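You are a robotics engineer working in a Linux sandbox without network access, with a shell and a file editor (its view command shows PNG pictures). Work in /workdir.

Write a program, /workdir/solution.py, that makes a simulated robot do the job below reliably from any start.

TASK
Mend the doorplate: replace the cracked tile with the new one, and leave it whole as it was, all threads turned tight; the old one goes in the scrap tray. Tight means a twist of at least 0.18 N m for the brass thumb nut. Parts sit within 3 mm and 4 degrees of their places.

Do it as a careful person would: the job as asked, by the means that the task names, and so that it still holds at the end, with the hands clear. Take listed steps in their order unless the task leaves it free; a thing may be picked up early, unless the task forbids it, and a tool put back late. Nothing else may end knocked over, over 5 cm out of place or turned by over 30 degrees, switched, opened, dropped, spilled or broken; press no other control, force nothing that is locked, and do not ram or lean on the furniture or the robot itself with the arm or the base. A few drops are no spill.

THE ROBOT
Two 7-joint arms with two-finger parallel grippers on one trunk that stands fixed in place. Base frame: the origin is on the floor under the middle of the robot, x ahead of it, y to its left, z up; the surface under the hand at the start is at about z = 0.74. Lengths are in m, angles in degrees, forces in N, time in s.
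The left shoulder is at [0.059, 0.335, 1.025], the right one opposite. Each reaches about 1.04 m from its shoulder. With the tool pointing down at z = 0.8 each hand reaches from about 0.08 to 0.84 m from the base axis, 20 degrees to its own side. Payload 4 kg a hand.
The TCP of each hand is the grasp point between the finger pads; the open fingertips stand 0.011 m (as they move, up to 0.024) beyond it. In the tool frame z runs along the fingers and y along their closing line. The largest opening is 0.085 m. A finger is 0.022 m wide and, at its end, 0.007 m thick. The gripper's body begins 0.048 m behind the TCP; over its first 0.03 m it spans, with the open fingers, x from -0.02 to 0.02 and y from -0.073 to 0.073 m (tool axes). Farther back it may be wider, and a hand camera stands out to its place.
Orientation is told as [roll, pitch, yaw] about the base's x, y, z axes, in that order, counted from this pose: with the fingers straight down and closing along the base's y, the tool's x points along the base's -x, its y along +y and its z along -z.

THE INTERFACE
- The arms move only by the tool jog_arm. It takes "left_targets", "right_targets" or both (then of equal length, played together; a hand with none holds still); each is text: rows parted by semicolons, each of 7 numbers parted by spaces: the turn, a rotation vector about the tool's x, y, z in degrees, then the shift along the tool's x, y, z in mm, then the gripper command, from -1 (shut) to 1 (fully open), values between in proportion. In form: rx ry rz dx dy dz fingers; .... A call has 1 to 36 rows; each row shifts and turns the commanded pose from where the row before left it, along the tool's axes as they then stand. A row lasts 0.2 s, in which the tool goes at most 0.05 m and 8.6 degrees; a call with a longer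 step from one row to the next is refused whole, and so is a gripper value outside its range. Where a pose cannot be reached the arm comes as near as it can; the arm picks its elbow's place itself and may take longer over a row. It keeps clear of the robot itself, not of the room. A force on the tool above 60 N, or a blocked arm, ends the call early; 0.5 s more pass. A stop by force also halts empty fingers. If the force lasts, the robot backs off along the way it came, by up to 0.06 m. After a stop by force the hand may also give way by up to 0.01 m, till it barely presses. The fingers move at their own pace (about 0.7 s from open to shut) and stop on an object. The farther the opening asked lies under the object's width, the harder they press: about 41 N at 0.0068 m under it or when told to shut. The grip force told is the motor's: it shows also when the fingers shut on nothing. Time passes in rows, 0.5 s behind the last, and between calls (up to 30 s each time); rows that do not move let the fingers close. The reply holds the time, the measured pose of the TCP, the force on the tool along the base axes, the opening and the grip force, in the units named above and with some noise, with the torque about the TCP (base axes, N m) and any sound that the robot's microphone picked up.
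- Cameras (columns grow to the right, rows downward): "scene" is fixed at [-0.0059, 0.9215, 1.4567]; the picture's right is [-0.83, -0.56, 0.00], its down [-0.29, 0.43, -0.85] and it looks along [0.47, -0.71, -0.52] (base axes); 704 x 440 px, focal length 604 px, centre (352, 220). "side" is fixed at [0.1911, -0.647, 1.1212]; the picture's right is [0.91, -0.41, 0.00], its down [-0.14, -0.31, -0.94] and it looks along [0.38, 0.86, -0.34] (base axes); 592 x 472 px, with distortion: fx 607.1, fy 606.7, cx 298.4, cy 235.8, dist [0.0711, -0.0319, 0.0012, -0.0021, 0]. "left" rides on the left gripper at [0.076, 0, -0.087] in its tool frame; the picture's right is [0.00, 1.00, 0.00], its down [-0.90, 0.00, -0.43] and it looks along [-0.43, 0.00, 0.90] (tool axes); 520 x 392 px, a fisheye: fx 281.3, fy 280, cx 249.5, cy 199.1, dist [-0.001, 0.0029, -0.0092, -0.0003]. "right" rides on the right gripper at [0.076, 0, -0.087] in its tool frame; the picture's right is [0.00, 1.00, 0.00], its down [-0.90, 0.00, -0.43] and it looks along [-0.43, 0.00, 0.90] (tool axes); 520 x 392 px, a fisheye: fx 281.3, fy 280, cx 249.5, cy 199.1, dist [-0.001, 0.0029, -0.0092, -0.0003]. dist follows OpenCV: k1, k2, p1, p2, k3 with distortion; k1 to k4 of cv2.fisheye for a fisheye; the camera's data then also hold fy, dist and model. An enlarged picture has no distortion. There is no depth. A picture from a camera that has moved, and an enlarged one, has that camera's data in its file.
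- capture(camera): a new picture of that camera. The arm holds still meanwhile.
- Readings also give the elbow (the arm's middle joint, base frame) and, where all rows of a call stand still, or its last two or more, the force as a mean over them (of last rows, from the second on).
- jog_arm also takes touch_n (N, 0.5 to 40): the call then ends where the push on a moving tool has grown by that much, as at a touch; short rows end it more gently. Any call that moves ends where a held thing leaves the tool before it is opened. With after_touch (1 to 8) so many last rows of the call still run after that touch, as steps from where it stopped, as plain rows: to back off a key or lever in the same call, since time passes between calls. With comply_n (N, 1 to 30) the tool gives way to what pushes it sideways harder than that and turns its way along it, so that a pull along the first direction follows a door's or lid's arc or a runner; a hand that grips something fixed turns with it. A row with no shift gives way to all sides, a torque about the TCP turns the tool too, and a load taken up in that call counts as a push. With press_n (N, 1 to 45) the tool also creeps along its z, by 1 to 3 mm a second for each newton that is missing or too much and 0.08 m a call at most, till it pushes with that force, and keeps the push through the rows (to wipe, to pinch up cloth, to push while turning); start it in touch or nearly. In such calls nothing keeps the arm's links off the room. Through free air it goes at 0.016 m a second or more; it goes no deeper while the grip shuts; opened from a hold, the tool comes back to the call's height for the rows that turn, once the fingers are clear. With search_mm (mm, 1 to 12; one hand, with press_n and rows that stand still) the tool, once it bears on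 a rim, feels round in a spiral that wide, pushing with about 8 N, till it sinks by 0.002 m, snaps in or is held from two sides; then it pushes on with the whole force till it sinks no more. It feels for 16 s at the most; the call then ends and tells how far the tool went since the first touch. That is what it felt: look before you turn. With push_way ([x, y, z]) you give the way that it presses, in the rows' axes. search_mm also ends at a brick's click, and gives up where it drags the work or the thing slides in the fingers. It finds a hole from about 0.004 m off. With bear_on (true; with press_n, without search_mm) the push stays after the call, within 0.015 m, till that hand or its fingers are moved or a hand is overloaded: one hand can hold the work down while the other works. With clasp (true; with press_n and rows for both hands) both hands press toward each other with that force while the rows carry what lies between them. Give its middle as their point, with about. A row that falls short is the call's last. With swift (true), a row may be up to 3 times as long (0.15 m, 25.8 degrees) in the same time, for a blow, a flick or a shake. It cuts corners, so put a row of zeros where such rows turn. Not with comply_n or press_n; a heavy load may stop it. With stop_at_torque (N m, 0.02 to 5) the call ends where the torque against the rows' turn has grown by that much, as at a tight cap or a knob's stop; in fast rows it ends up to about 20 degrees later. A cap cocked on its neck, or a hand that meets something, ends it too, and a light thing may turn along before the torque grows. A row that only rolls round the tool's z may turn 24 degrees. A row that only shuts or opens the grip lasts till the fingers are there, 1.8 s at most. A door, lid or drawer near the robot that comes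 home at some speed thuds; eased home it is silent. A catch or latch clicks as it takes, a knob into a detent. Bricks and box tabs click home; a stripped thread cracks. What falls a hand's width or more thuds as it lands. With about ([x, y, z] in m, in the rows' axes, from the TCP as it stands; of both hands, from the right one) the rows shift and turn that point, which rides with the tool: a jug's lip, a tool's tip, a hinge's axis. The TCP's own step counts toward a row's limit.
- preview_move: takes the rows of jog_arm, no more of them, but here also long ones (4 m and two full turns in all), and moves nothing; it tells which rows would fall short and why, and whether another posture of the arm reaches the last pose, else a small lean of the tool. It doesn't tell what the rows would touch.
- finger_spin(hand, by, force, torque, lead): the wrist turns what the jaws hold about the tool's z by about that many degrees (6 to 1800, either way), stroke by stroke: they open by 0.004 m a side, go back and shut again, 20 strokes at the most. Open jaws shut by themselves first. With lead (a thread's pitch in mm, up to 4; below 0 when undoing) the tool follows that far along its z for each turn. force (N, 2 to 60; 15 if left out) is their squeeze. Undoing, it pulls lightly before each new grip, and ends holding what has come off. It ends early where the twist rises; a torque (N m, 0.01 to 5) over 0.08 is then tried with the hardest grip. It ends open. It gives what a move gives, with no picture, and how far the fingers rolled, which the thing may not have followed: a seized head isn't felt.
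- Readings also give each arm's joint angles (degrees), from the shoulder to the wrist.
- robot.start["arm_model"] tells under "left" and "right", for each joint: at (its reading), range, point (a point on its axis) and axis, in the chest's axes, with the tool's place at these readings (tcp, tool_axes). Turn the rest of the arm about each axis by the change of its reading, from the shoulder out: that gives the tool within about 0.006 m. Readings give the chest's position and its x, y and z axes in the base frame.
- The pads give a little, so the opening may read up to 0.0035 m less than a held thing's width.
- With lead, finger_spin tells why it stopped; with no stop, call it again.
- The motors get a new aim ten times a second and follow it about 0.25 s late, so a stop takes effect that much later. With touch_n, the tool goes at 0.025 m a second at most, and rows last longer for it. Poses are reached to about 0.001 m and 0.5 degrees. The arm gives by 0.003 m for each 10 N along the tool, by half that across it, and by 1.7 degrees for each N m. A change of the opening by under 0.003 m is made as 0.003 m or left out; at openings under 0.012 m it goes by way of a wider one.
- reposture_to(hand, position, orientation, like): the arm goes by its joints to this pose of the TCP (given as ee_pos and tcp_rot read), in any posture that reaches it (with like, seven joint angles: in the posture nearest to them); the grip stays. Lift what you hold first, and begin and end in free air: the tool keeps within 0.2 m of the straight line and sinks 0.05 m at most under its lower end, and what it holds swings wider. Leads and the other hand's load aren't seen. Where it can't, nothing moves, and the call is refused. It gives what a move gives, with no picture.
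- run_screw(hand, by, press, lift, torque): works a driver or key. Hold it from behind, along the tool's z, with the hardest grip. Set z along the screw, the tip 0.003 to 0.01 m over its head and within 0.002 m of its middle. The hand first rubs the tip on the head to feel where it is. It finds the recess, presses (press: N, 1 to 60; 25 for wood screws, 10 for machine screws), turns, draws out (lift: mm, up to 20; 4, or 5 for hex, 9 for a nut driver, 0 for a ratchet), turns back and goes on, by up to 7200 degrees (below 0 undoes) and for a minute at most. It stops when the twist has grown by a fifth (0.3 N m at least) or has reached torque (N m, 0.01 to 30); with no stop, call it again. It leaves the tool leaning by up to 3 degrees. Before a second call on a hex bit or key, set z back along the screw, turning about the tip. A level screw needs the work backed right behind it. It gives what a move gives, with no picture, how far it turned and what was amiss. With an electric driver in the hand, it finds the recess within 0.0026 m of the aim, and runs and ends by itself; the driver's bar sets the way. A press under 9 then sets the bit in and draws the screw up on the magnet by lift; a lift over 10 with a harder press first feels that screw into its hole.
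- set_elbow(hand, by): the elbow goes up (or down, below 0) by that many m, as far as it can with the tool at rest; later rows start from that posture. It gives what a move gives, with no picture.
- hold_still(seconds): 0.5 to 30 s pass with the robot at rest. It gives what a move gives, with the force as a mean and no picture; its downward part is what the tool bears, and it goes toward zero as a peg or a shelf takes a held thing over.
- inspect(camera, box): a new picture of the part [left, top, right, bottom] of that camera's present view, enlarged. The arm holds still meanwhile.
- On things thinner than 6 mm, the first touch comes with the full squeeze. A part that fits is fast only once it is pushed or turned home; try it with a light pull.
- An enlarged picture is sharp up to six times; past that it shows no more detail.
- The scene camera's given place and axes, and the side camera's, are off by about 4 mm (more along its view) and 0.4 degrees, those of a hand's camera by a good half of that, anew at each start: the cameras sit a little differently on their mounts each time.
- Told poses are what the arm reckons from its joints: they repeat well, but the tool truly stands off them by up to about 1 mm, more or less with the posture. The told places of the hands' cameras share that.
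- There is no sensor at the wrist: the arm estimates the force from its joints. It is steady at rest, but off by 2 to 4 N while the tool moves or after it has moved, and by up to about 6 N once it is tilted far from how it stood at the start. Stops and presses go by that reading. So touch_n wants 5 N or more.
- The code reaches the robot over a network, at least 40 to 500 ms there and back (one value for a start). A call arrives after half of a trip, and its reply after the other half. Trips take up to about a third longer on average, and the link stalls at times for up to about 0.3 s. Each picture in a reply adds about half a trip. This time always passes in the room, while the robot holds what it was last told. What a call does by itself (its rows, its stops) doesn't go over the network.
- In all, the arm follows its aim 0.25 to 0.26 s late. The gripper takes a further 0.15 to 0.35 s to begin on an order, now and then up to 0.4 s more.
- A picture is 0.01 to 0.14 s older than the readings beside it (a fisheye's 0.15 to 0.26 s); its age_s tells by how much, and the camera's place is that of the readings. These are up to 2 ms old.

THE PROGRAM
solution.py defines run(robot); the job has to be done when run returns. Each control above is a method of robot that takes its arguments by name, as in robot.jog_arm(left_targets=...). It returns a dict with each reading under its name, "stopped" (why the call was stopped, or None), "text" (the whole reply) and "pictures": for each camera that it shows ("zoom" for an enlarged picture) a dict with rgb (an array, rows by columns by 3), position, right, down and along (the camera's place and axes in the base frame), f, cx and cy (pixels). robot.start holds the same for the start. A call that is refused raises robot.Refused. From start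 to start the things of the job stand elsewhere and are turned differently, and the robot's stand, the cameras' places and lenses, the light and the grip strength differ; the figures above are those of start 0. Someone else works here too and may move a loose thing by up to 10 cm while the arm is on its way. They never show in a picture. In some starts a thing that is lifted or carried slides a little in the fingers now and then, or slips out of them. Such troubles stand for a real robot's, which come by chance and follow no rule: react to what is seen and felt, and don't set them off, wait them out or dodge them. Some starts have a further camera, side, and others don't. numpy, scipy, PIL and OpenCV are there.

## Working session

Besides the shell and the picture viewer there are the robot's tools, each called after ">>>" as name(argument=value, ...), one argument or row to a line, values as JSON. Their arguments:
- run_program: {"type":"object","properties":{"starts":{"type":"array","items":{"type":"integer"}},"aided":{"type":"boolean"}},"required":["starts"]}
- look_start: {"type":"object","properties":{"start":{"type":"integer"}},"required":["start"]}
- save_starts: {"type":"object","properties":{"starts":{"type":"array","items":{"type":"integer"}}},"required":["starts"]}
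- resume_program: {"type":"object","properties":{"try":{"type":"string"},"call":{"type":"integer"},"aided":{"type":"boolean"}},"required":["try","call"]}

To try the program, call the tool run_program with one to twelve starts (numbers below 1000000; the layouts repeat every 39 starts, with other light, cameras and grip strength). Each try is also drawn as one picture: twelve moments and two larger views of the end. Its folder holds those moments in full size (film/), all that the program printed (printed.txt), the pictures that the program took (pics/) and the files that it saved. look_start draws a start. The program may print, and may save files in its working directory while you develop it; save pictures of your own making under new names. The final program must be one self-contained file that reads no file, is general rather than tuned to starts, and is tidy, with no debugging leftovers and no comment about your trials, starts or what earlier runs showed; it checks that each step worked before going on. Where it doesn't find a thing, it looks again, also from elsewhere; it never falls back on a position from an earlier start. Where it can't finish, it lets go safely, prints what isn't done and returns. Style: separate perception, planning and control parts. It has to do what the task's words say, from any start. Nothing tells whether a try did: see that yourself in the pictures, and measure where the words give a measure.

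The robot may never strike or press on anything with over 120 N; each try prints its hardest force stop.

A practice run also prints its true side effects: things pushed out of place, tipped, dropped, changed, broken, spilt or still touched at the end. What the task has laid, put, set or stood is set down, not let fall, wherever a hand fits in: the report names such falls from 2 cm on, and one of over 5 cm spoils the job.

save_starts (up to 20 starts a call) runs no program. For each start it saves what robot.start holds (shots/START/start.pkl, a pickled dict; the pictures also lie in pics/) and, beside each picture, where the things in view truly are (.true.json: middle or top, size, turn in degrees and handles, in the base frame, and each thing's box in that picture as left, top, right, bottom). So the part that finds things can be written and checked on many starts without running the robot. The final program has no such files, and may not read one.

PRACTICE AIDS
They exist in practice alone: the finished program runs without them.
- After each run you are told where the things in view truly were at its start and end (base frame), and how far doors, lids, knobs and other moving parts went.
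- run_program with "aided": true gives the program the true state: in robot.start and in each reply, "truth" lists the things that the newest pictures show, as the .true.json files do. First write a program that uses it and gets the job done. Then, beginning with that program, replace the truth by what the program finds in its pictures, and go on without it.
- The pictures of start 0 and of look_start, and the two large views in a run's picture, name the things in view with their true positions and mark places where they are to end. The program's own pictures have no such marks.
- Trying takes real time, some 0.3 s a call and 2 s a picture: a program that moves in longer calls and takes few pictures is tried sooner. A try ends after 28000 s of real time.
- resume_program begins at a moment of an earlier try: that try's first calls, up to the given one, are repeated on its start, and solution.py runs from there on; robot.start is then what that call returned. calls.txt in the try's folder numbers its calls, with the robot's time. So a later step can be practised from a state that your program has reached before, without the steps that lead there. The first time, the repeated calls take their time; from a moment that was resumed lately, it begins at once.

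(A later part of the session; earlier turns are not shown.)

View /tmp/m.png

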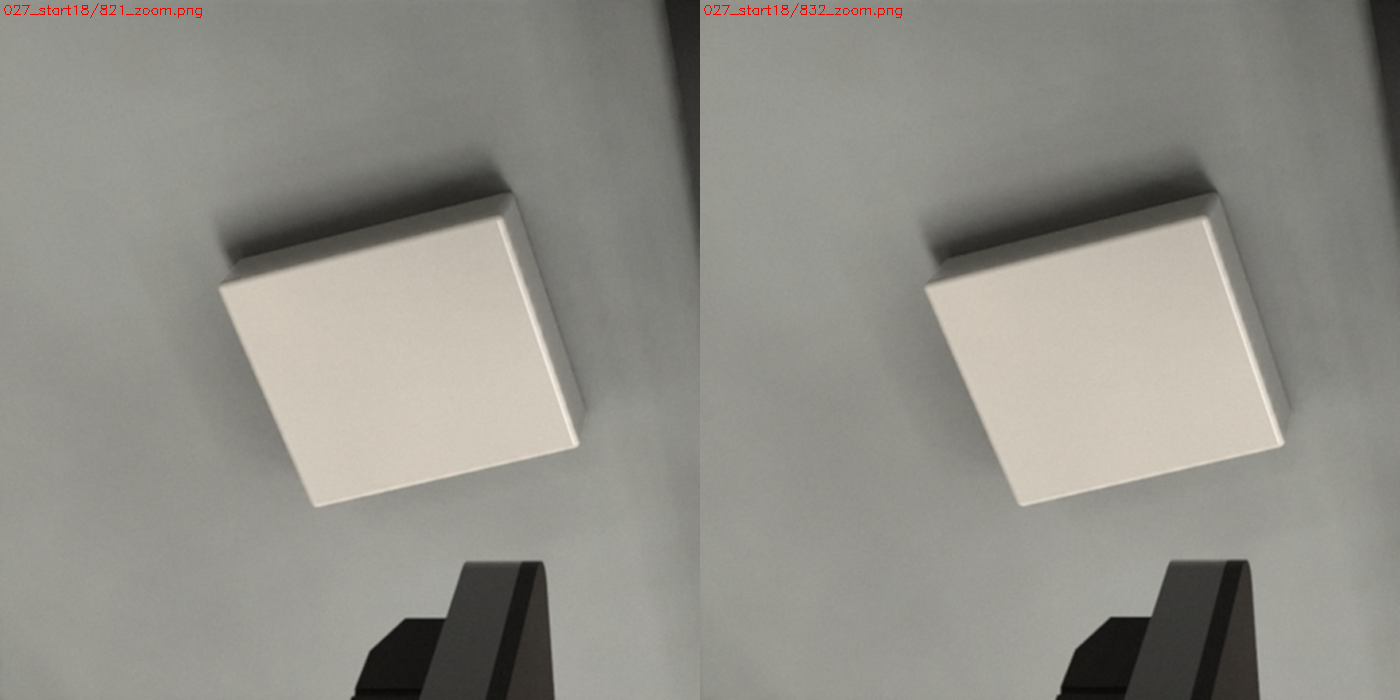

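```bash
cd /workdir; ls; ls runs | tail -30; wc -l src/*; cat build.sh
```

```text
build.sh
dev
list.txt
mont.py
pics
runs
shots
solution.py
src
src_016
src_017
src_020
src_023
src_026
start0
tools_list.py
tools_list2.py
024_start6
024_start7
024_start9
025_start6
026_start0
026_start10
026_start11
026_start13
026_start15
026_start16
026_start18
026_start21
026_start23
026_start3
026_start6
026_start8
027_start0
027_start11
027_start13
027_start16
027_start17
027_start18
027_start21
027_start24
027_start3
027_start38
027_start6
027_start8
028_start38
029_start21
  122 src/00_head.py
  183 src/10_parts.py
  424 src/20_perception.py
  235 src/30_planning.py
  293 src/40_control.py
  629 src/50_job.py
 1886 total
#!/bin/bash
# build.sh [final | stress SEED MOST CHANCE TILTED]: joins the parts; without "final" the development logging is added
cd /workdir; cat src/[0-9]*.py > dev/sol.py
if [ "$1" = final ]; then cp dev/sol.py solution.py; else cat dev/sol.py dev/debug.py > solution.py; fi
if [ "$1" = stress ]; then cat dev/stress.py >> solution.py; echo "SEED, MOST, CHANCE, TILTED = $2, $3, $4, $5" >> solution.py; fi
python3 -c "import ast;ast.parse(open('solution.py').read())"
if [ "$1" = torture ]; then cat dev/torture.py >> solution.py; echo "SEED, COUNTS = $2, ($3, $4, $5)" >> solution.py; fi
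```

```bash
cd /workdir; cat src/00_head.py src/10_parts.py
```

```text
"""Mend the doorplate: swap its cracked tile for the new one and screw it together again.

The file has five parts: geometry, the shapes of the parts, perception, planning and control,
followed by the job itself. Lengths are in metres and angles in degrees unless a name says
otherwise. A pose is a 4 x 4 matrix in the base frame.
"""
import copy
from contextlib import suppress
from dataclasses import dataclass, replace
from functools import cache, partial
from itertools import combinations, product

import cv2
import numpy as np
from scipy import fft, ndimage
from scipy.spatial.transform import Rotation

MM = 0.001


class Trouble(Exception):
    """A step cannot be finished."""


class Mishap(Trouble):
    """A move has gone wrong, but is worth another try."""


class Slipped(Mishap):
    """The part is not in the fingers; `pose` tells where it left them, if it was in them."""

    def __init__(self, message, pose=None):
        super().__init__(message)
        self.pose = pose


class Blocked(Mishap):
    """The hand met something, or could not get where it was sent."""


# ======================================================================================
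# Geometry
# ======================================================================================

def rotation(vector):
    return cv2.Rodrigues(np.radians(vector, dtype=float))[0]


def pose_at(position=(0, 0, 0), yaw=0.0, tilt=(0, 0)):
    """The pose that is turned by `yaw` about z, then tilted by a level rotation vector."""
    pose = np.eye(4)
    pose[:3, :3] = rotation((*tilt, 0)) @ rotation((0, 0, yaw))
    pose[:3, 3] = position
    return pose


def tilt_of(pose):
    axis = np.array([-pose[1, 2], pose[0, 2]])
    size = np.linalg.norm(axis)
    return axis / max(size, 1e-9) * np.degrees(np.arctan2(size, pose[2, 2]))


def yaw_of(pose):
    level = pose_at(tilt=-tilt_of(pose)) @ pose
    return bearing(level[:2, 0])


def bearing(vector):
    return np.degrees(np.arctan2(vector[1], vector[0]))


def heading(angle):
    return np.array([np.cos(np.radians(angle)), np.sin(np.radians(angle))])


def nearest(angle, to, period=360):
    """The angle plus the whole number of periods that brings it nearest to `to`."""
    return angle + period * round((to - angle) / period)


def moved(pose, shift, turn=(0, 0, 0)):
    """The pose shifted along the base axes and turned about its own origin."""
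    result = pose.copy()
    result[:3, :3] = rotation(turn) @ pose[:3, :3]
    result[:3, 3] += shift
    return result


def raised(pose, height):
    return moved(pose, (0, 0, height))


def transform(pose, points):
    return np.asarray(points) @ pose[:3, :3].T + pose[:3, 3]


def gap(a, b):
    """The level distance between two poses."""
    return np.linalg.norm(a[:2, 3] - b[:2, 3])


def angle_between(a, b):
    return np.degrees(np.arccos(np.clip((np.sum(a[:3, :3] * b[:3, :3]) - 1) / 2, -1, 1)))


def differs(a, b, distance=8 * MM, angle=8):
    return np.linalg.norm(a[:3, 3] - b[:3, 3]) > distance or angle_between(a, b) > angle


def leans(pose):
    return pose[2, 2] < np.cos(np.radians(20))


def fallen(pose):
    """Whether a part in this pose lies on its side or its back."""
    return pose[2, 2] < 0.6


def box(xs, ys, zs):
    return np.array([(x, y, z) for x in xs for y in ys for z in zs])


# ======================================================================================
# Shapes. A part's origin is under its middle, with x along the plate and y up the digits.
# A hand's origin is its TCP, with z up the fingers, y across them and the camera towards -x.
# ======================================================================================

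BRIGHT = np.array([1, 1, 1]) / 3        # weights of red, green and blue by which a part
WARM = np.array([1, 0, -1]) / 1.5       # stands out from what lies around it
RED = np.array([1, -1, 0]) / 1.5
EITHER = np.zeros(3)                    # for edges that may be of any contrast

TABLE_Z = 0.74
BACK_TOP = 16 * MM                      # heights over the plate's underside
STUD_TOP = 44 * MM
POCKETS_X = (-49 * MM, 0, 49 * MM)
STUDS_X = (-91 * MM, 91 * MM)
BARS_X = (-24.5 * MM, 24.5 * MM)        # of the frame, between its windows
BAR_WIDTH = 11 * MM
THREAD_PITCH = 1 * MM
THREAD_TURNS = 6
NUT_FLATS = 45                          # the pads lie well on the knurl at every such turn
TRAY_FLOOR = 4 * MM


@dataclass(eq=False)
class Outline:
    """The upright wall of a polygon: points along it, and normals that point out of the material."""
    points: np.ndarray
    normals: np.ndarray
    bottom: float
    top: float
    colour: np.ndarray
    taper: float            # how far its foot stands back from its top
    edges: tuple            # which of its edges show
    slack: float            # how exactly it follows the part


@dataclass(eq=False)
class Part:
    name: str
    size: tuple             # length, width, height
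    symmetry: int           # the turn that leaves its look unchanged; 0 for a round part
    outlines: list          # the outlines by which it is measured
    rough: list = None      # those by which it is found, where they differ
    tumbled: list = None    # those by which it is measured on its side or its back
    held: list = None       # and those by which it is measured between the fingers
    seat: float = 0.0       # how high over the plate's underside it belongs
    tips: float = 0.0       # how high over its underside the fingertips hold it; 0 if it is never lifted
    aside: tuple = (0, 0)   # how far along the hand's axes it is held off to bare its seat

    @property
    def middle(self):
        return np.array([0, 0, self.size[2] / 2])

    def seat_at(self, x):
        return pose_at((x, 0, self.seat))

    def hull(self, pose, margin=0.0):
        x, y, z = np.array(self.size) / 2 + margin
        return transform(pose, box((-x, x), (-y, y), (-z, z)) + self.middle)

    def depth(self, pose, points):
        """How far the deepest of the points lies inside it."""
        inside = np.array(self.size) / 2 - np.abs((points - pose[:3, 3]) @ pose[:3, :3] - self.middle)
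        return inside.min(1).max()

    def extent(self, direction):
        """Its size along one of its own directions."""
        x, y, z = np.abs(direction) * self.size
        return (x + y if self.symmetry else np.hypot(x, y)) + z

    def lowest(self, pose):
        return transform(pose, self.middle)[2] - self.extent(pose[2, :3]) / 2

    def tipped(self, pose, tilt):
        """The pose turned about the part's middle by a level rotation vector."""
        return moved(pose @ pose_at(self.middle), 0, (*tilt, 0)) @ pose_at(-self.middle)

    def rest(self, pose):
        """Its pose when it lies on the origin with the same side up as in the given pose."""
        over = nearest(0, np.degrees(np.arccos(np.clip(pose[2, 2], -1, 1))), 90)
        spin = bearing(pose[2, :2]) * (over == 90)
        turn = pose_at(tilt=(0, -over)) @ pose_at(yaw=-nearest(0, spin, 90) if self.symmetry else -spin)
        return pose_at((0, 0, self.extent(turn[2, :3]) / 2)) @ turn @ pose_at(-self.middle)

    def footing(self, pose):
        """The frame under the part's middle on whatever it lies on."""
        return pose @ np.linalg.inv(self.rest(pose))

    def levelled(self, pose, z):
        """Its pose when it lies flat at height z, with the same side up."""
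        footing = self.footing(pose)
        return pose_at([*footing[:2, 3], z], yaw_of(footing)) @ self.rest(pose)


def outline(corners_mm, bottom_mm, top_mm, colour, step_mm=2.0, taper_mm=0.0, edges=('rim', 'foot'), slack_mm=0.1):
    """Samples a polygon whose corners run anticlockwise round material, or clockwise round a hole."""
    corners = np.array(corners_mm, float)
    points, normals = [], []
    for start, end in zip(corners, np.roll(corners, -1, axis=0)):
        length = np.linalg.norm(end - start)
        count = max(1, round(length / step_mm))
        for share in (np.arange(count) + 0.5) / count:
            points.append(start + share * (end - start))
            normals.append(np.array([end[1] - start[1], start[0] - end[0]]) / length)
    return Outline(np.array(points) * MM, np.array(normals), bottom_mm * MM, top_mm * MM, colour,
                   taper_mm * MM, edges, slack_mm * MM)


def rectangle(length, width, x=0.0):
    return [(x + length / 2 * a, width / 2 * b) for a, b in ((1, -1), (1, 1), (-1, 1), (-1, -1))]


def circle(diameter, x=0.0, count=48):
    return [(x, 0) + diameter / 2 / np.cos(np.pi / count) * heading(360 * k / count) for k in range(count)]


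def frame_edges(seat_mm):
    walls = (seat_mm + 0.4, seat_mm + 8, WARM, 3)
    windows = [outline(rectangle(38, 42, x / MM)[::-1], *walls, edges=('rim',)) for x in POCKETS_X]
    return [outline(rectangle(214, 58), *walls), *windows]


ZIGZAG = [(144.9, -48), (128.9, -32), (149.9, -16), (131.3, 0), (149.6, 16), (130.8, 32), (147.2, 48)]
SEVEN = [(-8.2, -16.6), (-2.4, -16.6), (10.5, 14.6), (10.5, 16.5), (-10.65, 16.5), (-10.65, 7.15),
         (-8.6, 7.15), (-7.5, 11.05), (5.5, 11.05)]

BACK_EDGE = outline(ZIGZAG + [(-x, -y) for x, y in ZIGZAG], 0, 16, -BRIGHT, 3)
SPACER_EDGES = [outline(circle(18, x / MM), 25, 25, WARM) for x in STUDS_X]
DIGIT_EDGE = outline(SEVEN, 13, 13, -WARM, 1)
NUT_FACE = [outline(circle(24.1), 15, 15, EITHER), outline(circle(6.4, count=24), 15, 15, EITHER)]
NUT_KNURL = outline(circle(25.3), 5.2, 14.4, EITHER, slack_mm=0.2)
NUT_BODY = [replace(NUT_KNURL, colour=WARM, edges=('rim', 'foot', 'sides')),
            outline(circle(17), 0, 2.9, EITHER, edges=('foot', 'sides')),
            NUT_FACE[1], outline(circle(6.4, count=24), 0, 0, EITHER)]
TILE_EDGE = outline(rectangle(44.2, 50.2), 0.7, 12.3, BRIGHT)
TILE_BODY = [outline(rectangle(44.2, 50.2), 0.3, 12.7, BRIGHT, edges=('rim', 'foot', 'sides'), slack_mm=0.2)]

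PLATE = Part('doorplate', (0.3, 0.096, BACK_TOP), 180, [BACK_EDGE, *frame_edges(25)])
BARE_PLATE = replace(PLATE, outlines=[BACK_EDGE, *SPACER_EDGES])
STUD = Part('stud', (0.008, 0.008, STUD_TOP), 0, [outline(circle(4, count=24), 44, 44, EITHER)])
FRAME = Part('tile frame', (0.214, 0.058, 0.008), 180, frame_edges(0), seat=25 * MM, tips=1.5 * MM, aside=(0, 0.045))
NEW_TILE = Part('new tile', (0.044, 0.05, 0.013), 360, [DIGIT_EDGE, TILE_EDGE],
                tumbled=TILE_BODY, seat=12 * MM, tips=6 * MM)
OLD_TILE = replace(NEW_TILE, name='cracked tile')
OTHER_TILE = replace(NEW_TILE, name='sound tile', tips=0)
DIGIT = replace(NEW_TILE, name='digit', outlines=[DIGIT_EDGE])
NUT = Part('thumb nut', (0.025, 0.025, 0.015), 0, [*NUT_FACE, NUT_KNURL], [outline(circle(25.5), 5, 14, WARM)],
           NUT_BODY, NUT_FACE, seat=33 * MM, tips=6 * MM, aside=(0.02, 0))
COLLAR = replace(NUT, name='collar', outlines=[outline(circle(17), 15, 15, EITHER, slack_mm=0.2)])
TRAY = Part('scrap tray', (0.12, 0.11, 0.024), 180,
            [outline(rectangle(120, 110), 1, 24, RED, 4, taper_mm=2.5, slack_mm=0.8)])

FINGER_WIDTH = 22 * MM
FULL_OPENING = 85 * MM


def finger_reach(opening):
    """How far the fingertips stand beyond the TCP; they swing on links as they shut."""
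    return np.sqrt(0.0575 ** 2 - (0.037 - (FULL_OPENING - opening) / 2) ** 2) - 0.033


def gripper_solids(pose, opening):
    """Convex solids that cover the gripper as its own camera sees it."""
    solids = [box((-0.024, 0.024), (-0.075, 0.075), (0.046, 0.08))]
    for side in (-1, 1):
        inner, tip = side * (opening / 2 - 0.0005), -finger_reach(opening) - 0.001
        solids.append(box((-0.012, 0.012), (inner, inner + side * 0.016), (tip, tip + 0.04)))
        solids.append(np.vstack([box((-0.015, 0.015), (inner, inner + side * 0.03), (tip + 0.04,)),
                                 box((-0.021, 0.021), (side * 0.012, side * 0.08), (0.05,))]))
    return [transform(pose, solid) for solid in solids]


@cache
def gripper_points(opening):
    """Points on the fingers, the body, the camera and the wrist: what could run into something."""
    fingers = [box(np.linspace(-0.5, 0.5, 5) * FINGER_WIDTH,
                   np.outer((-1, 1), (opening / 2, opening / 2 + 7 * MM + up / 4)).ravel(),
                   (up - finger_reach(opening),)) for up in np.arange(0, 0.031, 0.005)]
    return np.vstack([*fingers, box((-0.02, 0.02), (-0.073, -0.035, 0, 0.035, 0.073), (0.048,)),
                      box((-0.1, -0.06), (-0.025, 0, 0.025), (0.07, 0.11)),
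                      box((-0.045, 0.045), (-0.045, 0, 0.045), (0.11, 0.17, 0.23))])
```

```bash
cd /workdir; cat src/20_perception.py
```

```text
# ======================================================================================
# Perception
# ======================================================================================

class Camera:
    """A lens, the pose that the robot tells for it, and how it truly sits relative to that pose."""

    def __init__(self, picture, mount=np.eye(4)):
        self.picture = picture
        self.told = np.eye(4)
        self.told[:3] = np.column_stack([picture[key] for key in ('right', 'down', 'along', 'position')])
        self.mount = mount

    @property
    def eye(self):
        return (self.told @ self.mount)[:3, 3]

    def mounted(self, mount):
        other = copy.copy(self)
        other.mount = mount
        return other

    def project(self, points):
        """Pixel coordinates of points; those that the lens cannot see land far outside the picture."""
        pose = self.told @ self.mount
        x, y, z = np.moveaxis((points - pose[:3, 3]) @ pose[:3, :3], -1, 0)
        lens, dist = self.picture.get('model'), self.picture.get('dist')
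        if lens == 'fisheye':
            radius = np.maximum(np.hypot(x, y), 1e-9)
            angle = np.arctan2(radius, z)
            scale = angle * np.polyval([*dist[::-1], 1], np.minimum(angle, 1.2) ** 2) / radius
            a, b = x * scale, y * scale
        else:
            a, b = x / np.maximum(z, 0.01), y / np.maximum(z, 0.01)
            if dist is not None:
                k1, k2, p1, p2, k3 = dist
                square = np.minimum(a * a + b * b, 0.8)
                scale = np.polyval([k3, k2, k1, 1], square)
                a, b = (a * scale + 2 * p1 * a * b + p2 * (square + 2 * a * a),
                        b * scale + 2 * p2 * a * b + p1 * (square + 2 * b * b))
        f = self.picture['f']
        pixels = np.stack([f * a + self.picture['cx'], self.picture.get('fy', f) * b + self.picture['cy']], -1)
        return np.clip(pixels, -20000, 20000)

    def pixel_size(self, point):
        return np.linalg.norm(point - self.eye) / self.picture['f']

    def box_around(self, points):
        """The part of the picture that holds the points: left, top, right, bottom."""
        pixels = self.project(points)
        size = np.array(self.picture['rgb'].shape[1::-1])
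        low, high = np.clip(pixels.min(0), 0, size), np.clip(pixels.max(0), 0, size)
        half = np.maximum((high - low) / 2, 35)
        middle = np.clip((low + high) / 2, half, size - half)
        return [int(value) for value in (*(middle - half), *(middle + half))]


class View(Camera):
    """A picture to measure in. `hidden` lists convex solids that stand in front of the scene."""

    def __init__(self, picture, mount=np.eye(4), hidden=()):
        super().__init__(picture, mount)
        self.rgb = picture['rgb'].astype(np.float32)
        self.clear = np.zeros(self.rgb.shape[:2], np.uint8)
        self.clear[3:-3, 3:-3] = 1
        for solid in hidden:
            self.hide(solid)

    def hide(self, solid):
        shares = np.linspace(0, 1, 5)[:, None, None, None]
        pixels = self.project((shares * solid + (1 - shares) * solid[:, None]).reshape(-1, 3))
        cv2.fillConvexPoly(self.clear, cv2.convexHull(pixels.astype(np.int32)), 0)

    @staticmethod
    def sample(image, pixels):
        return cv2.remap(image, pixels.astype(np.float32), None, cv2.INTER_LINEAR, borderMode=cv2.BORDER_REPLICATE)

    def sees(self, pixels):
        return self.sample(self.clear, pixels) > 0

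    def from_above(self, grid, z):
        """The picture laid out on a level grid at height z, and the cells that it shows."""
        blur = 0.4 * grid.cell / self.pixel_size(np.array([*grid.centre, z]))
        pixels = self.project(np.dstack([grid.xy, np.full(grid.xy.shape[:2], z)]))
        return self.sample(cv2.GaussianBlur(self.rgb, (0, 0), max(blur, 0.3)), pixels), self.sees(pixels)


class Grid:
    """Square cells over a level area; the first index runs along x, the second along y."""

    def __init__(self, centre, reach, cell):
        self.centre, self.cell = np.array(centre[:2]), cell
        self.count = fft.next_fast_len(int(2 * reach / cell) + 1)
        steps = (np.arange(self.count) - self.count // 2) * cell
        self.xy = self.centre + np.stack(np.meshgrid(steps, steps, indexing='ij'), -1)

    def distance_from(self, part, pose):
        """How far each cell is from the part's footprint."""
        beyond = np.abs((self.xy - pose[:2, 3]) @ pose[:2, :2]) - np.array(part.size[:2]) / 2
        return np.linalg.norm(np.maximum(beyond, 0), axis=-1)


def silhouette_field(view, grid, z, wall):
    """Edge directions, as complex numbers that point into the material, where such a wall would show them.

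    A wall that faces the camera ends at its foot, any other at its top.
    """
    to_eye = (view.eye[:2] - grid.xy) @ np.array([1, 1j])
    field = np.zeros(to_eye.shape, np.complex64)
    for height, side in ((wall.top, 1), (wall.bottom, -1)):
        image, seen = view.from_above(grid, z + height)
        dx, dy = np.gradient(cv2.GaussianBlur(image @ wall.colour, (0, 0), 1.0))
        slope = (dx + 1j * dy) * ndimage.binary_erosion(seen, iterations=2)
        field += slope / (np.abs(slope) + 3.0) * (side * (slope * to_eye.conj()).real > 0)
    return field


def match(view, part, centre, reach, count=3):
    """Rough level poses of the part within `reach` of `centre`, by its edges; the likeliest first."""
    length = max(part.size)
    grid = Grid(centre, reach + length / 2, np.clip(length / 35, 1 * MM, 2.5 * MM))
    walls, groups = part.rough or part.outlines, {}
    for wall in walls:
        groups.setdefault((wall.bottom, wall.top, *wall.colour), []).append(wall)
    spectra = [fft.fft2(silhouette_field(view, grid, centre[2], group[0])) for group in groups.values()]
    best = np.full((grid.count, grid.count), -1.0, np.float32)
    best_yaw = np.zeros_like(best)
    for yaw in np.arange(0, max(part.symmetry, 1), np.degrees(5 * grid.cell / length)):
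        turn = np.exp(1j * np.radians(yaw))
        total = 0
        for group, spectrum in zip(groups.values(), spectra):
            points = np.vstack([wall.points for wall in group]) @ np.array([1, 1j]) * turn / grid.cell
            inward = -np.vstack([wall.normals for wall in group]) @ np.array([1, 1j]) * turn
            template = np.zeros(best.shape, np.complex64)
            np.add.at(template, (np.round(points.real).astype(int), np.round(points.imag).astype(int)), inward)
            total = total + spectrum * fft.fft2(template).conj()
        score = fft.ifft2(total).real / sum(len(wall.points) for wall in walls)
        best_yaw[score > best] = yaw
        best = np.maximum(best, score)
    best[np.linalg.norm(grid.xy - grid.centre, axis=-1) > reach] = -1
    found = []
    for _ in range(count):
        peak = np.unravel_index(np.argmax(best), best.shape)
        if best[peak] > 0.1:
            found.append((best[peak], pose_at([*grid.xy[peak], centre[2]], best_yaw[peak])))
        best[np.linalg.norm(grid.xy - grid.xy[peak], axis=-1) < min(part.size[:2]) / 2] = -1
    return found


@dataclass
class Edges:
    """Points of a part, paired with the edges that a view shows near them."""
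    points: np.ndarray      # in the part's frame
    normals: np.ndarray
    pixels: np.ndarray      # where the edge is seen
    across: np.ndarray      # the edge's normal in the picture
    weight: np.ndarray      # 0 where no edge is seen, 1 at a strong one
    fall: np.ndarray        # by what share of its brightness the picture gets darker across the edge
    scale: float            # metres per pixel

    def misfit(self, view, pose):
        return np.sum((view.project(transform(pose, self.points)) - self.pixels) * self.across, 1) * self.scale


def silhouette(wall, eye):
    """Yields the stretches of a wall that outline it for this eye: points, ways along and ways out of the material."""
    if wall.top == wall.bottom and (eye[2] > wall.top) != (wall.top > 0):
        return
    up = np.array([0, 0, 1])
    points, normals = (np.pad(values, ((0, 0), (0, 1))) for values in (wall.points, wall.normals))
    tangents = np.cross(up, normals)
    facing = np.sum((eye - points) * normals, 1) > 0
    if 'rim' in wall.edges:
        rim = facing != (eye[2] > wall.top)
        yield points[rim] + wall.top * up, tangents[rim], normals[rim] + up
    if 'foot' in wall.edges:
        foot = facing != (eye[2] < wall.bottom)
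        yield points[foot] - wall.taper * normals[foot] + wall.bottom * up, tangents[foot], normals[foot] - up
    if 'sides' in wall.edges and abs(eye[2]) < 1.5 * np.linalg.norm(eye[:2]):
        heights = np.arange(wall.bottom + 1 * MM, wall.top - 0.5 * MM, 1 * MM)[:, None]
        for k in np.flatnonzero(facing != np.roll(facing, 1)):
            ways = np.tile([up, (normals[k] + normals[k - 1]) / 2], (len(heights), 1, 1))
            yield (points[k] + points[k - 1]) / 2 + heights * up, ways[:, 0], ways[:, 1]


def find_edges(view, walls, pose, reach):
    """Looks up to `reach` to both sides of the walls' silhouette for an edge of the right contrast."""
    eye = transform(np.linalg.inv(pose), view.eye)
    stretches = [(*stretch, np.tile(wall.colour, (len(stretch[0]), 1)))
                 for wall in walls for stretch in silhouette(wall, eye)]
    scale = view.pixel_size(pose[:3, 3])
    if not stretches:
        return Edges(np.empty((0, 3)), *np.empty((3, 0, 2)), *np.empty((2, 0)), scale)
    points, tangents, normals, colours = map(np.vstack, zip(*stretches))
    pixels, along, outward = (view.project(transform(pose, points + 0.1 * MM * way)) for way in (0, tangents, normals))
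    along = (along - pixels) / (np.linalg.norm(along - pixels, axis=1, keepdims=True) + 1e-9)
    across = np.column_stack([-along[:, 1], along[:, 0]])
    across *= np.sign(np.sum(across * (outward - pixels), 1, keepdims=True))

    span = max(reach / scale, 1.5)
    offsets = np.arange(-np.ceil(span) - 4, np.ceil(span) + 4.1, 0.5)
    lines = pixels[:, None] + offsets[:, None] * across[:, None]
    profile = np.mean([view.sample(view.rgb, lines + k * along[:, None]) for k in (-1.5, -0.5, 0.5, 1.5)], axis=0)
    drop = -2 * ndimage.gaussian_filter1d(profile, 2.0, axis=1, order=1)
    strength = np.where(colours.any(1)[:, None], np.einsum('nkc,nc->nk', drop, colours),
                        np.linalg.norm(drop, axis=2) / np.sqrt(3))
    left, middle, right = strength[:, :-2], strength[:, 1:-1], strength[:, 2:]
    offsets = offsets[1:-1]
    peaks = (middle >= left) & (middle > right) & (np.abs(offsets) <= span) & view.sees(lines)[:, 1:-1]
    merit = np.where(peaks, middle * (1 - 0.6 * (offsets / span) ** 2), 0)
    at = np.arange(len(points)), np.argmax(merit, 1)
    refined = offsets[at[1]] + 0.25 * (right - left)[at] / np.maximum((2 * middle - left - right)[at], 1e-6)
    weight = np.clip((merit[at] - 1.0) / 4.0, 0, 1)
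    shown = view.sees(pixels[:, None])[:, 0]
    refined = np.where(weight > 0, refined, 0)
    fall = np.clip(5 * drop[:, 1:-1][at] @ BRIGHT / (profile[:, 1:-1][at] @ BRIGHT + 10), -1, 1)
    found = points, normals[:, :2], pixels + refined[:, None] * across, across, weight, fall
    return Edges(*(values[shown] for values in found), scale)


@dataclass
class Fit:
    pose: np.ndarray
    support: float          # the share of the edges in view, lengthways and crossways, that the pictures confirm
    mount: np.ndarray


SURE = 0.55                 # the support that tells a part from other things,
LIKELY = 0.4                # that places a part known to be there,
FAINT = 0.3                 # and that shows an edge of low contrast

# How far a guess may be off along, and about, its level x and y and the vertical.
KNOWN = (2 * MM, 2 * MM, 0.7 * MM, 0.15, 0.15, 2)
LYING = (10 * MM, 10 * MM, 1 * MM, 0.3, 0.3, 10)
TUMBLED = (10 * MM, 10 * MM, 1 * MM, 0.3, 0.3, 20)
LOOSE = (10 * MM, 10 * MM, 10 * MM, 15, 15, 15)
HELD = (5 * MM, 2 * MM, 3 * MM, 1, 8, 1)
SEATED = (10 * MM, 10 * MM, 3 * MM, 3, 3, 5)
MOUNT_PLAY = (3 * MM, 3 * MM, 3 * MM, 0.3, 0.3, 0.3)
BLOOM = 0.15 * MM           # how far blur may carry a bright area into a dark one


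def fit(views, part, guess, play, reach=4 * MM, calibrate=False):
    """Refines a pose till the part's edges lie on those in the views.

    With `calibrate`, the way that the camera sits on its mount is refined as well.
    """
    spread = np.array([*play, *(MOUNT_PLAY if calibrate else ()), BLOOM])
    walls = (part.tumbled if fallen(guess) else part.held if play is HELD else None) or part.outlines
    slack = max(wall.slack for wall in walls)
    level = pose_at(transform(guess, part.middle), yaw_of(guess))
    local = np.linalg.inv(level) @ guess

    def unpack(state):
        change = state * spread
        pose = level @ moved(np.eye(4), change[:3], change[3:6]) @ local
        if not calibrate:
            return pose, views
        return pose, [view.mounted(moved(np.eye(4), change[6:9], change[9:12])) for view in views]

    def misfit(state):
        pose, cameras = unpack(state)
        return np.concatenate([edges.misfit(camera, pose) + state[-1] * BLOOM * edges.fall
                               for camera, edges in zip(cameras, pairs)])

    state = np.zeros(len(spread))
    for search in reach * np.array([1, 0.7, 0.45, 0.3, 0.2, 0.2]):
        pose, cameras = unpack(state)
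        pairs = [find_edges(camera, walls, pose, max(search, 0.5 * MM + slack)) for camera in cameras]
        strength = np.concatenate([edges.weight for edges in pairs])
        noise = np.concatenate([np.full(len(edges.weight), np.hypot(slack, 0.3 * edges.scale)) for edges in pairs])
        for _ in range(4):
            residual = misfit(state)
            slopes = np.column_stack([misfit(state + 1e-3 * unit) - residual for unit in np.eye(len(state))]) / 1e-3
            weight = strength / (1 + (residual / np.maximum(search / 4, noise)) ** 2) ** 2 / noise ** 2 / 8
            state = state - np.linalg.solve(slopes.T @ (slopes * weight[:, None]) + np.eye(len(state)),
                                            slopes.T @ (weight * residual) + state)
    confirmed = strength * (np.abs(misfit(state)) < 3 * noise)
    facing = np.vstack([edges.normals for edges in pairs]) ** 2
    too_few = max(8, 0.07 * len(views) * sum(len(wall.points) for wall in walls))
    pose, cameras = unpack(state)
    return Fit(pose, np.sqrt(np.prod(confirmed @ facing / np.maximum(facing.sum(0), too_few))), cameras[0].mount)


def turned_like(part, pose, guess):
    """Of the poses in which the part looks the same, the one that is turned most like the guess."""
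    turn = yaw_of(np.linalg.inv(pose) @ guess)
    return pose @ pose_at(yaw=nearest(0, turn, part.symmetry) if part.symmetry else turn)


def laid(view, part, pose, tilt, z):
    """The pose tipped, and slid along the line of sight till the part's lowest point is at height z."""
    pose = part.tipped(pose, tilt)
    sight = view.eye - transform(pose, part.middle)
    return moved(pose, sight * (z - part.lowest(pose)) / sight[2])


def tumbles(part):
    """The other ways in which a part may have come to lie where it seems upright: angles, and axes in its frame."""
    ways = [(35, axis) for axis in range(0, 360, 90)]
    if part.tumbled:
        ways += [(90, axis) for axis in range(0, 360, 90 if part.symmetry else 30)] + [(180, 0)]
    return ways


def has_right_face(view, part, pose):
    """Tells a nut's back by its collar, a tile's by its blankness, and the cracked tile by its brown chip."""
    def warmth(x, y, z, size):
        steps = np.linspace(-size, size, 15)
        pixels = view.project(transform(pose, box(x + steps, y + steps, (z,)) * MM))
        return view.sample(view.rgb, pixels[None]) @ WARM

    if not part.tumbled or abs(pose[2, 2]) < 0.6:
        return True
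    if not part.symmetry:
        top = pose @ pose_at(2 * part.middle, tilt=(180, 0)) if fallen(pose) else pose
        return (fit([view], COLLAR, top, KNOWN, 2 * MM).support > FAINT) == fallen(pose)
    if fallen(pose):
        return np.ptp(np.percentile(warmth(0, 0, 0, 17), (3, 60))) < 10
    return (np.median(warmth(0, 0, 13, 2)) - np.median(warmth(-12, -5, 13, 2)) > 10) == (part is OLD_TILE)


def measure(view, part, guess, play=None, reach=15 * MM, least=SURE):
    """The pose of the part within `reach` of the guess, or None if the view does not show it there.

    With no `play` given, a part that can be lifted may have fallen over or come to lie on something. It counts
    as lying level at the guessed height unless another pose fits clearly better.
    """
    def attempt(start, freedom):
        found = fit([view], part, start, freedom)
        return found if has_right_face(view, part, found.pose) else replace(found, support=0)

    best = attempt(guess, play or LYING)
    if best.support < 0.85:
        footing = part.footing(guess)
        starts = [pose for _, pose in match(view, part, footing[:3, 3], reach, 2)]
        if part.tips and not play:
            upright = (*starts, footing)[0]
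            tumbled = [laid(view, part, upright, angle * heading(yaw_of(upright) + axis), upright[2, 3])
                       for angle, axis in tumbles(part)]
            starts += [guess] + [fit([view], part, start, TUMBLED, 7 * MM).pose for start in tumbled]
            other = max((attempt(start, LOOSE) for start in starts), key=lambda found: found.support)
            level = attempt(laid(view, part, other.pose, -tilt_of(part.footing(other.pose)), footing[2, 3]), LYING)
            others = [level if level.support > other.support - 0.08 else other]
        else:
            others = [attempt(turned_like(part, start, guess), play or LYING) for start in starts]
        best = max((best, *others), key=lambda found: found.support + 0.05 * (found is best))
    return turned_like(part, best.pose, guess) if best.support > least else None


def crossing(sights):
    """The point where lines of sight, each given by an eye and a point, come nearest to each other."""
    ways = [(point - eye) / np.linalg.norm(point - eye) for eye, point in sights]
    across = [np.eye(3) - np.outer(way, way) for way in ways]
    return np.linalg.solve(sum(across), sum(matrix @ eye for matrix, (eye, _) in zip(across, sights)))


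def triangulate(views, part, guess):
    """The pose that suits several views, since a single one leaves a small part's distance and lie in doubt."""
    def best_of(starts):
        fits = [fit(views, part, start, LOOSE) for start in starts]
        return max(fits, key=lambda found: found.support
                   + 0.1 * sum(has_right_face(view, part, found.pose) for view in views)).pose

    sightings = [(view.eye, measure(view, part, guess, least=LIKELY)) for view in views]
    starts = [guess]
    for pair in combinations([(eye, pose) for eye, pose in sightings if pose is not None], 2):
        middle = crossing([(eye, transform(pose, part.middle)) for eye, pose in pair])
        starts += [moved(pose, middle - transform(pose, part.middle)) for _, pose in pair]
    best = best_of(starts)
    yaw = yaw_of(part.footing(best))
    upright = pose_at(transform(best, part.middle) - part.middle, yaw)
    tumbled = [part.tipped(upright, angle * heading(yaw + axis)) for angle, axis in tumbles(part)]
    return best_of([best, upright, *tumbled])


def likeliest(poses):
    """The first upright pose, since fallen parts are rare and easily mistaken; else the first that is not None."""
    first = None
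    for pose in poses:
        if pose is not None and not fallen(pose):
            return pose
        first = pose if first is None else first
    return first


def find_stud(view, guess):
    """The stud's pose by its tip; the guess where the view does not show that."""
    found = fit([view], STUD, guess, (1 * MM, 1 * MM, 0.01 * MM, 0.01, 0.01, 0.01), 1.5 * MM)
    return found.pose if found.support > SURE else guess


def find_seven(views, plate):
    """The plate's pose with y up its digits, and the x of the pocket that holds the seven."""
    choices = [(plate @ pose_at(yaw=turn), x) for turn in (0, 180) for x in POCKETS_X]
    scores = [fit(views, DIGIT, pose @ DIGIT.seat_at(x), KNOWN, 2 * MM).support for pose, x in choices]
    if max(scores) < 1.4 * sorted(scores)[-2]:
        raise Trouble('the digits of the doorplate cannot be read')
    return choices[int(np.argmax(scores))]


def bare_table(view, grid, plate):
    """The cells that show plain table joined to that around the plate, and the cells that the view shows at all.

    Things and the table's rim have sharp edges, which shadows and patches of sun have not.
    """
    image, seen = view.from_above(grid, plate[2, 3])
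    tone = np.log(image + 10)
    fine, coarse = (np.linalg.norm(np.gradient(cv2.GaussianBlur(tone, (0, 0), blur), axis=(0, 1)), axis=0).max(-1)
                    for blur in (0.7, 2.0))
    distance = grid.distance_from(PLATE, plate)
    around = seen & (distance > 0.02) & (distance < 0.08)
    if not around.any():
        return around, around
    grain = 0.004 + 1.3 * np.percentile(fine[seen], 30)
    tint = tone - np.median(tone[around], axis=0)
    plain = seen & (fine - 1.5 * coarse < grain) & (coarse < 0.07)
    plain = ndimage.binary_erosion(plain, iterations=3) & (np.abs(tint @ WARM) < 0.23) & (tint[..., 1] > -0.9)
    regions, _ = ndimage.label(plain)
    joined = np.isin(regions, regions[around & plain])
    seen = ndimage.binary_erosion(seen, iterations=3)
    return ndimage.binary_dilation(joined, iterations=3) & seen, seen
```

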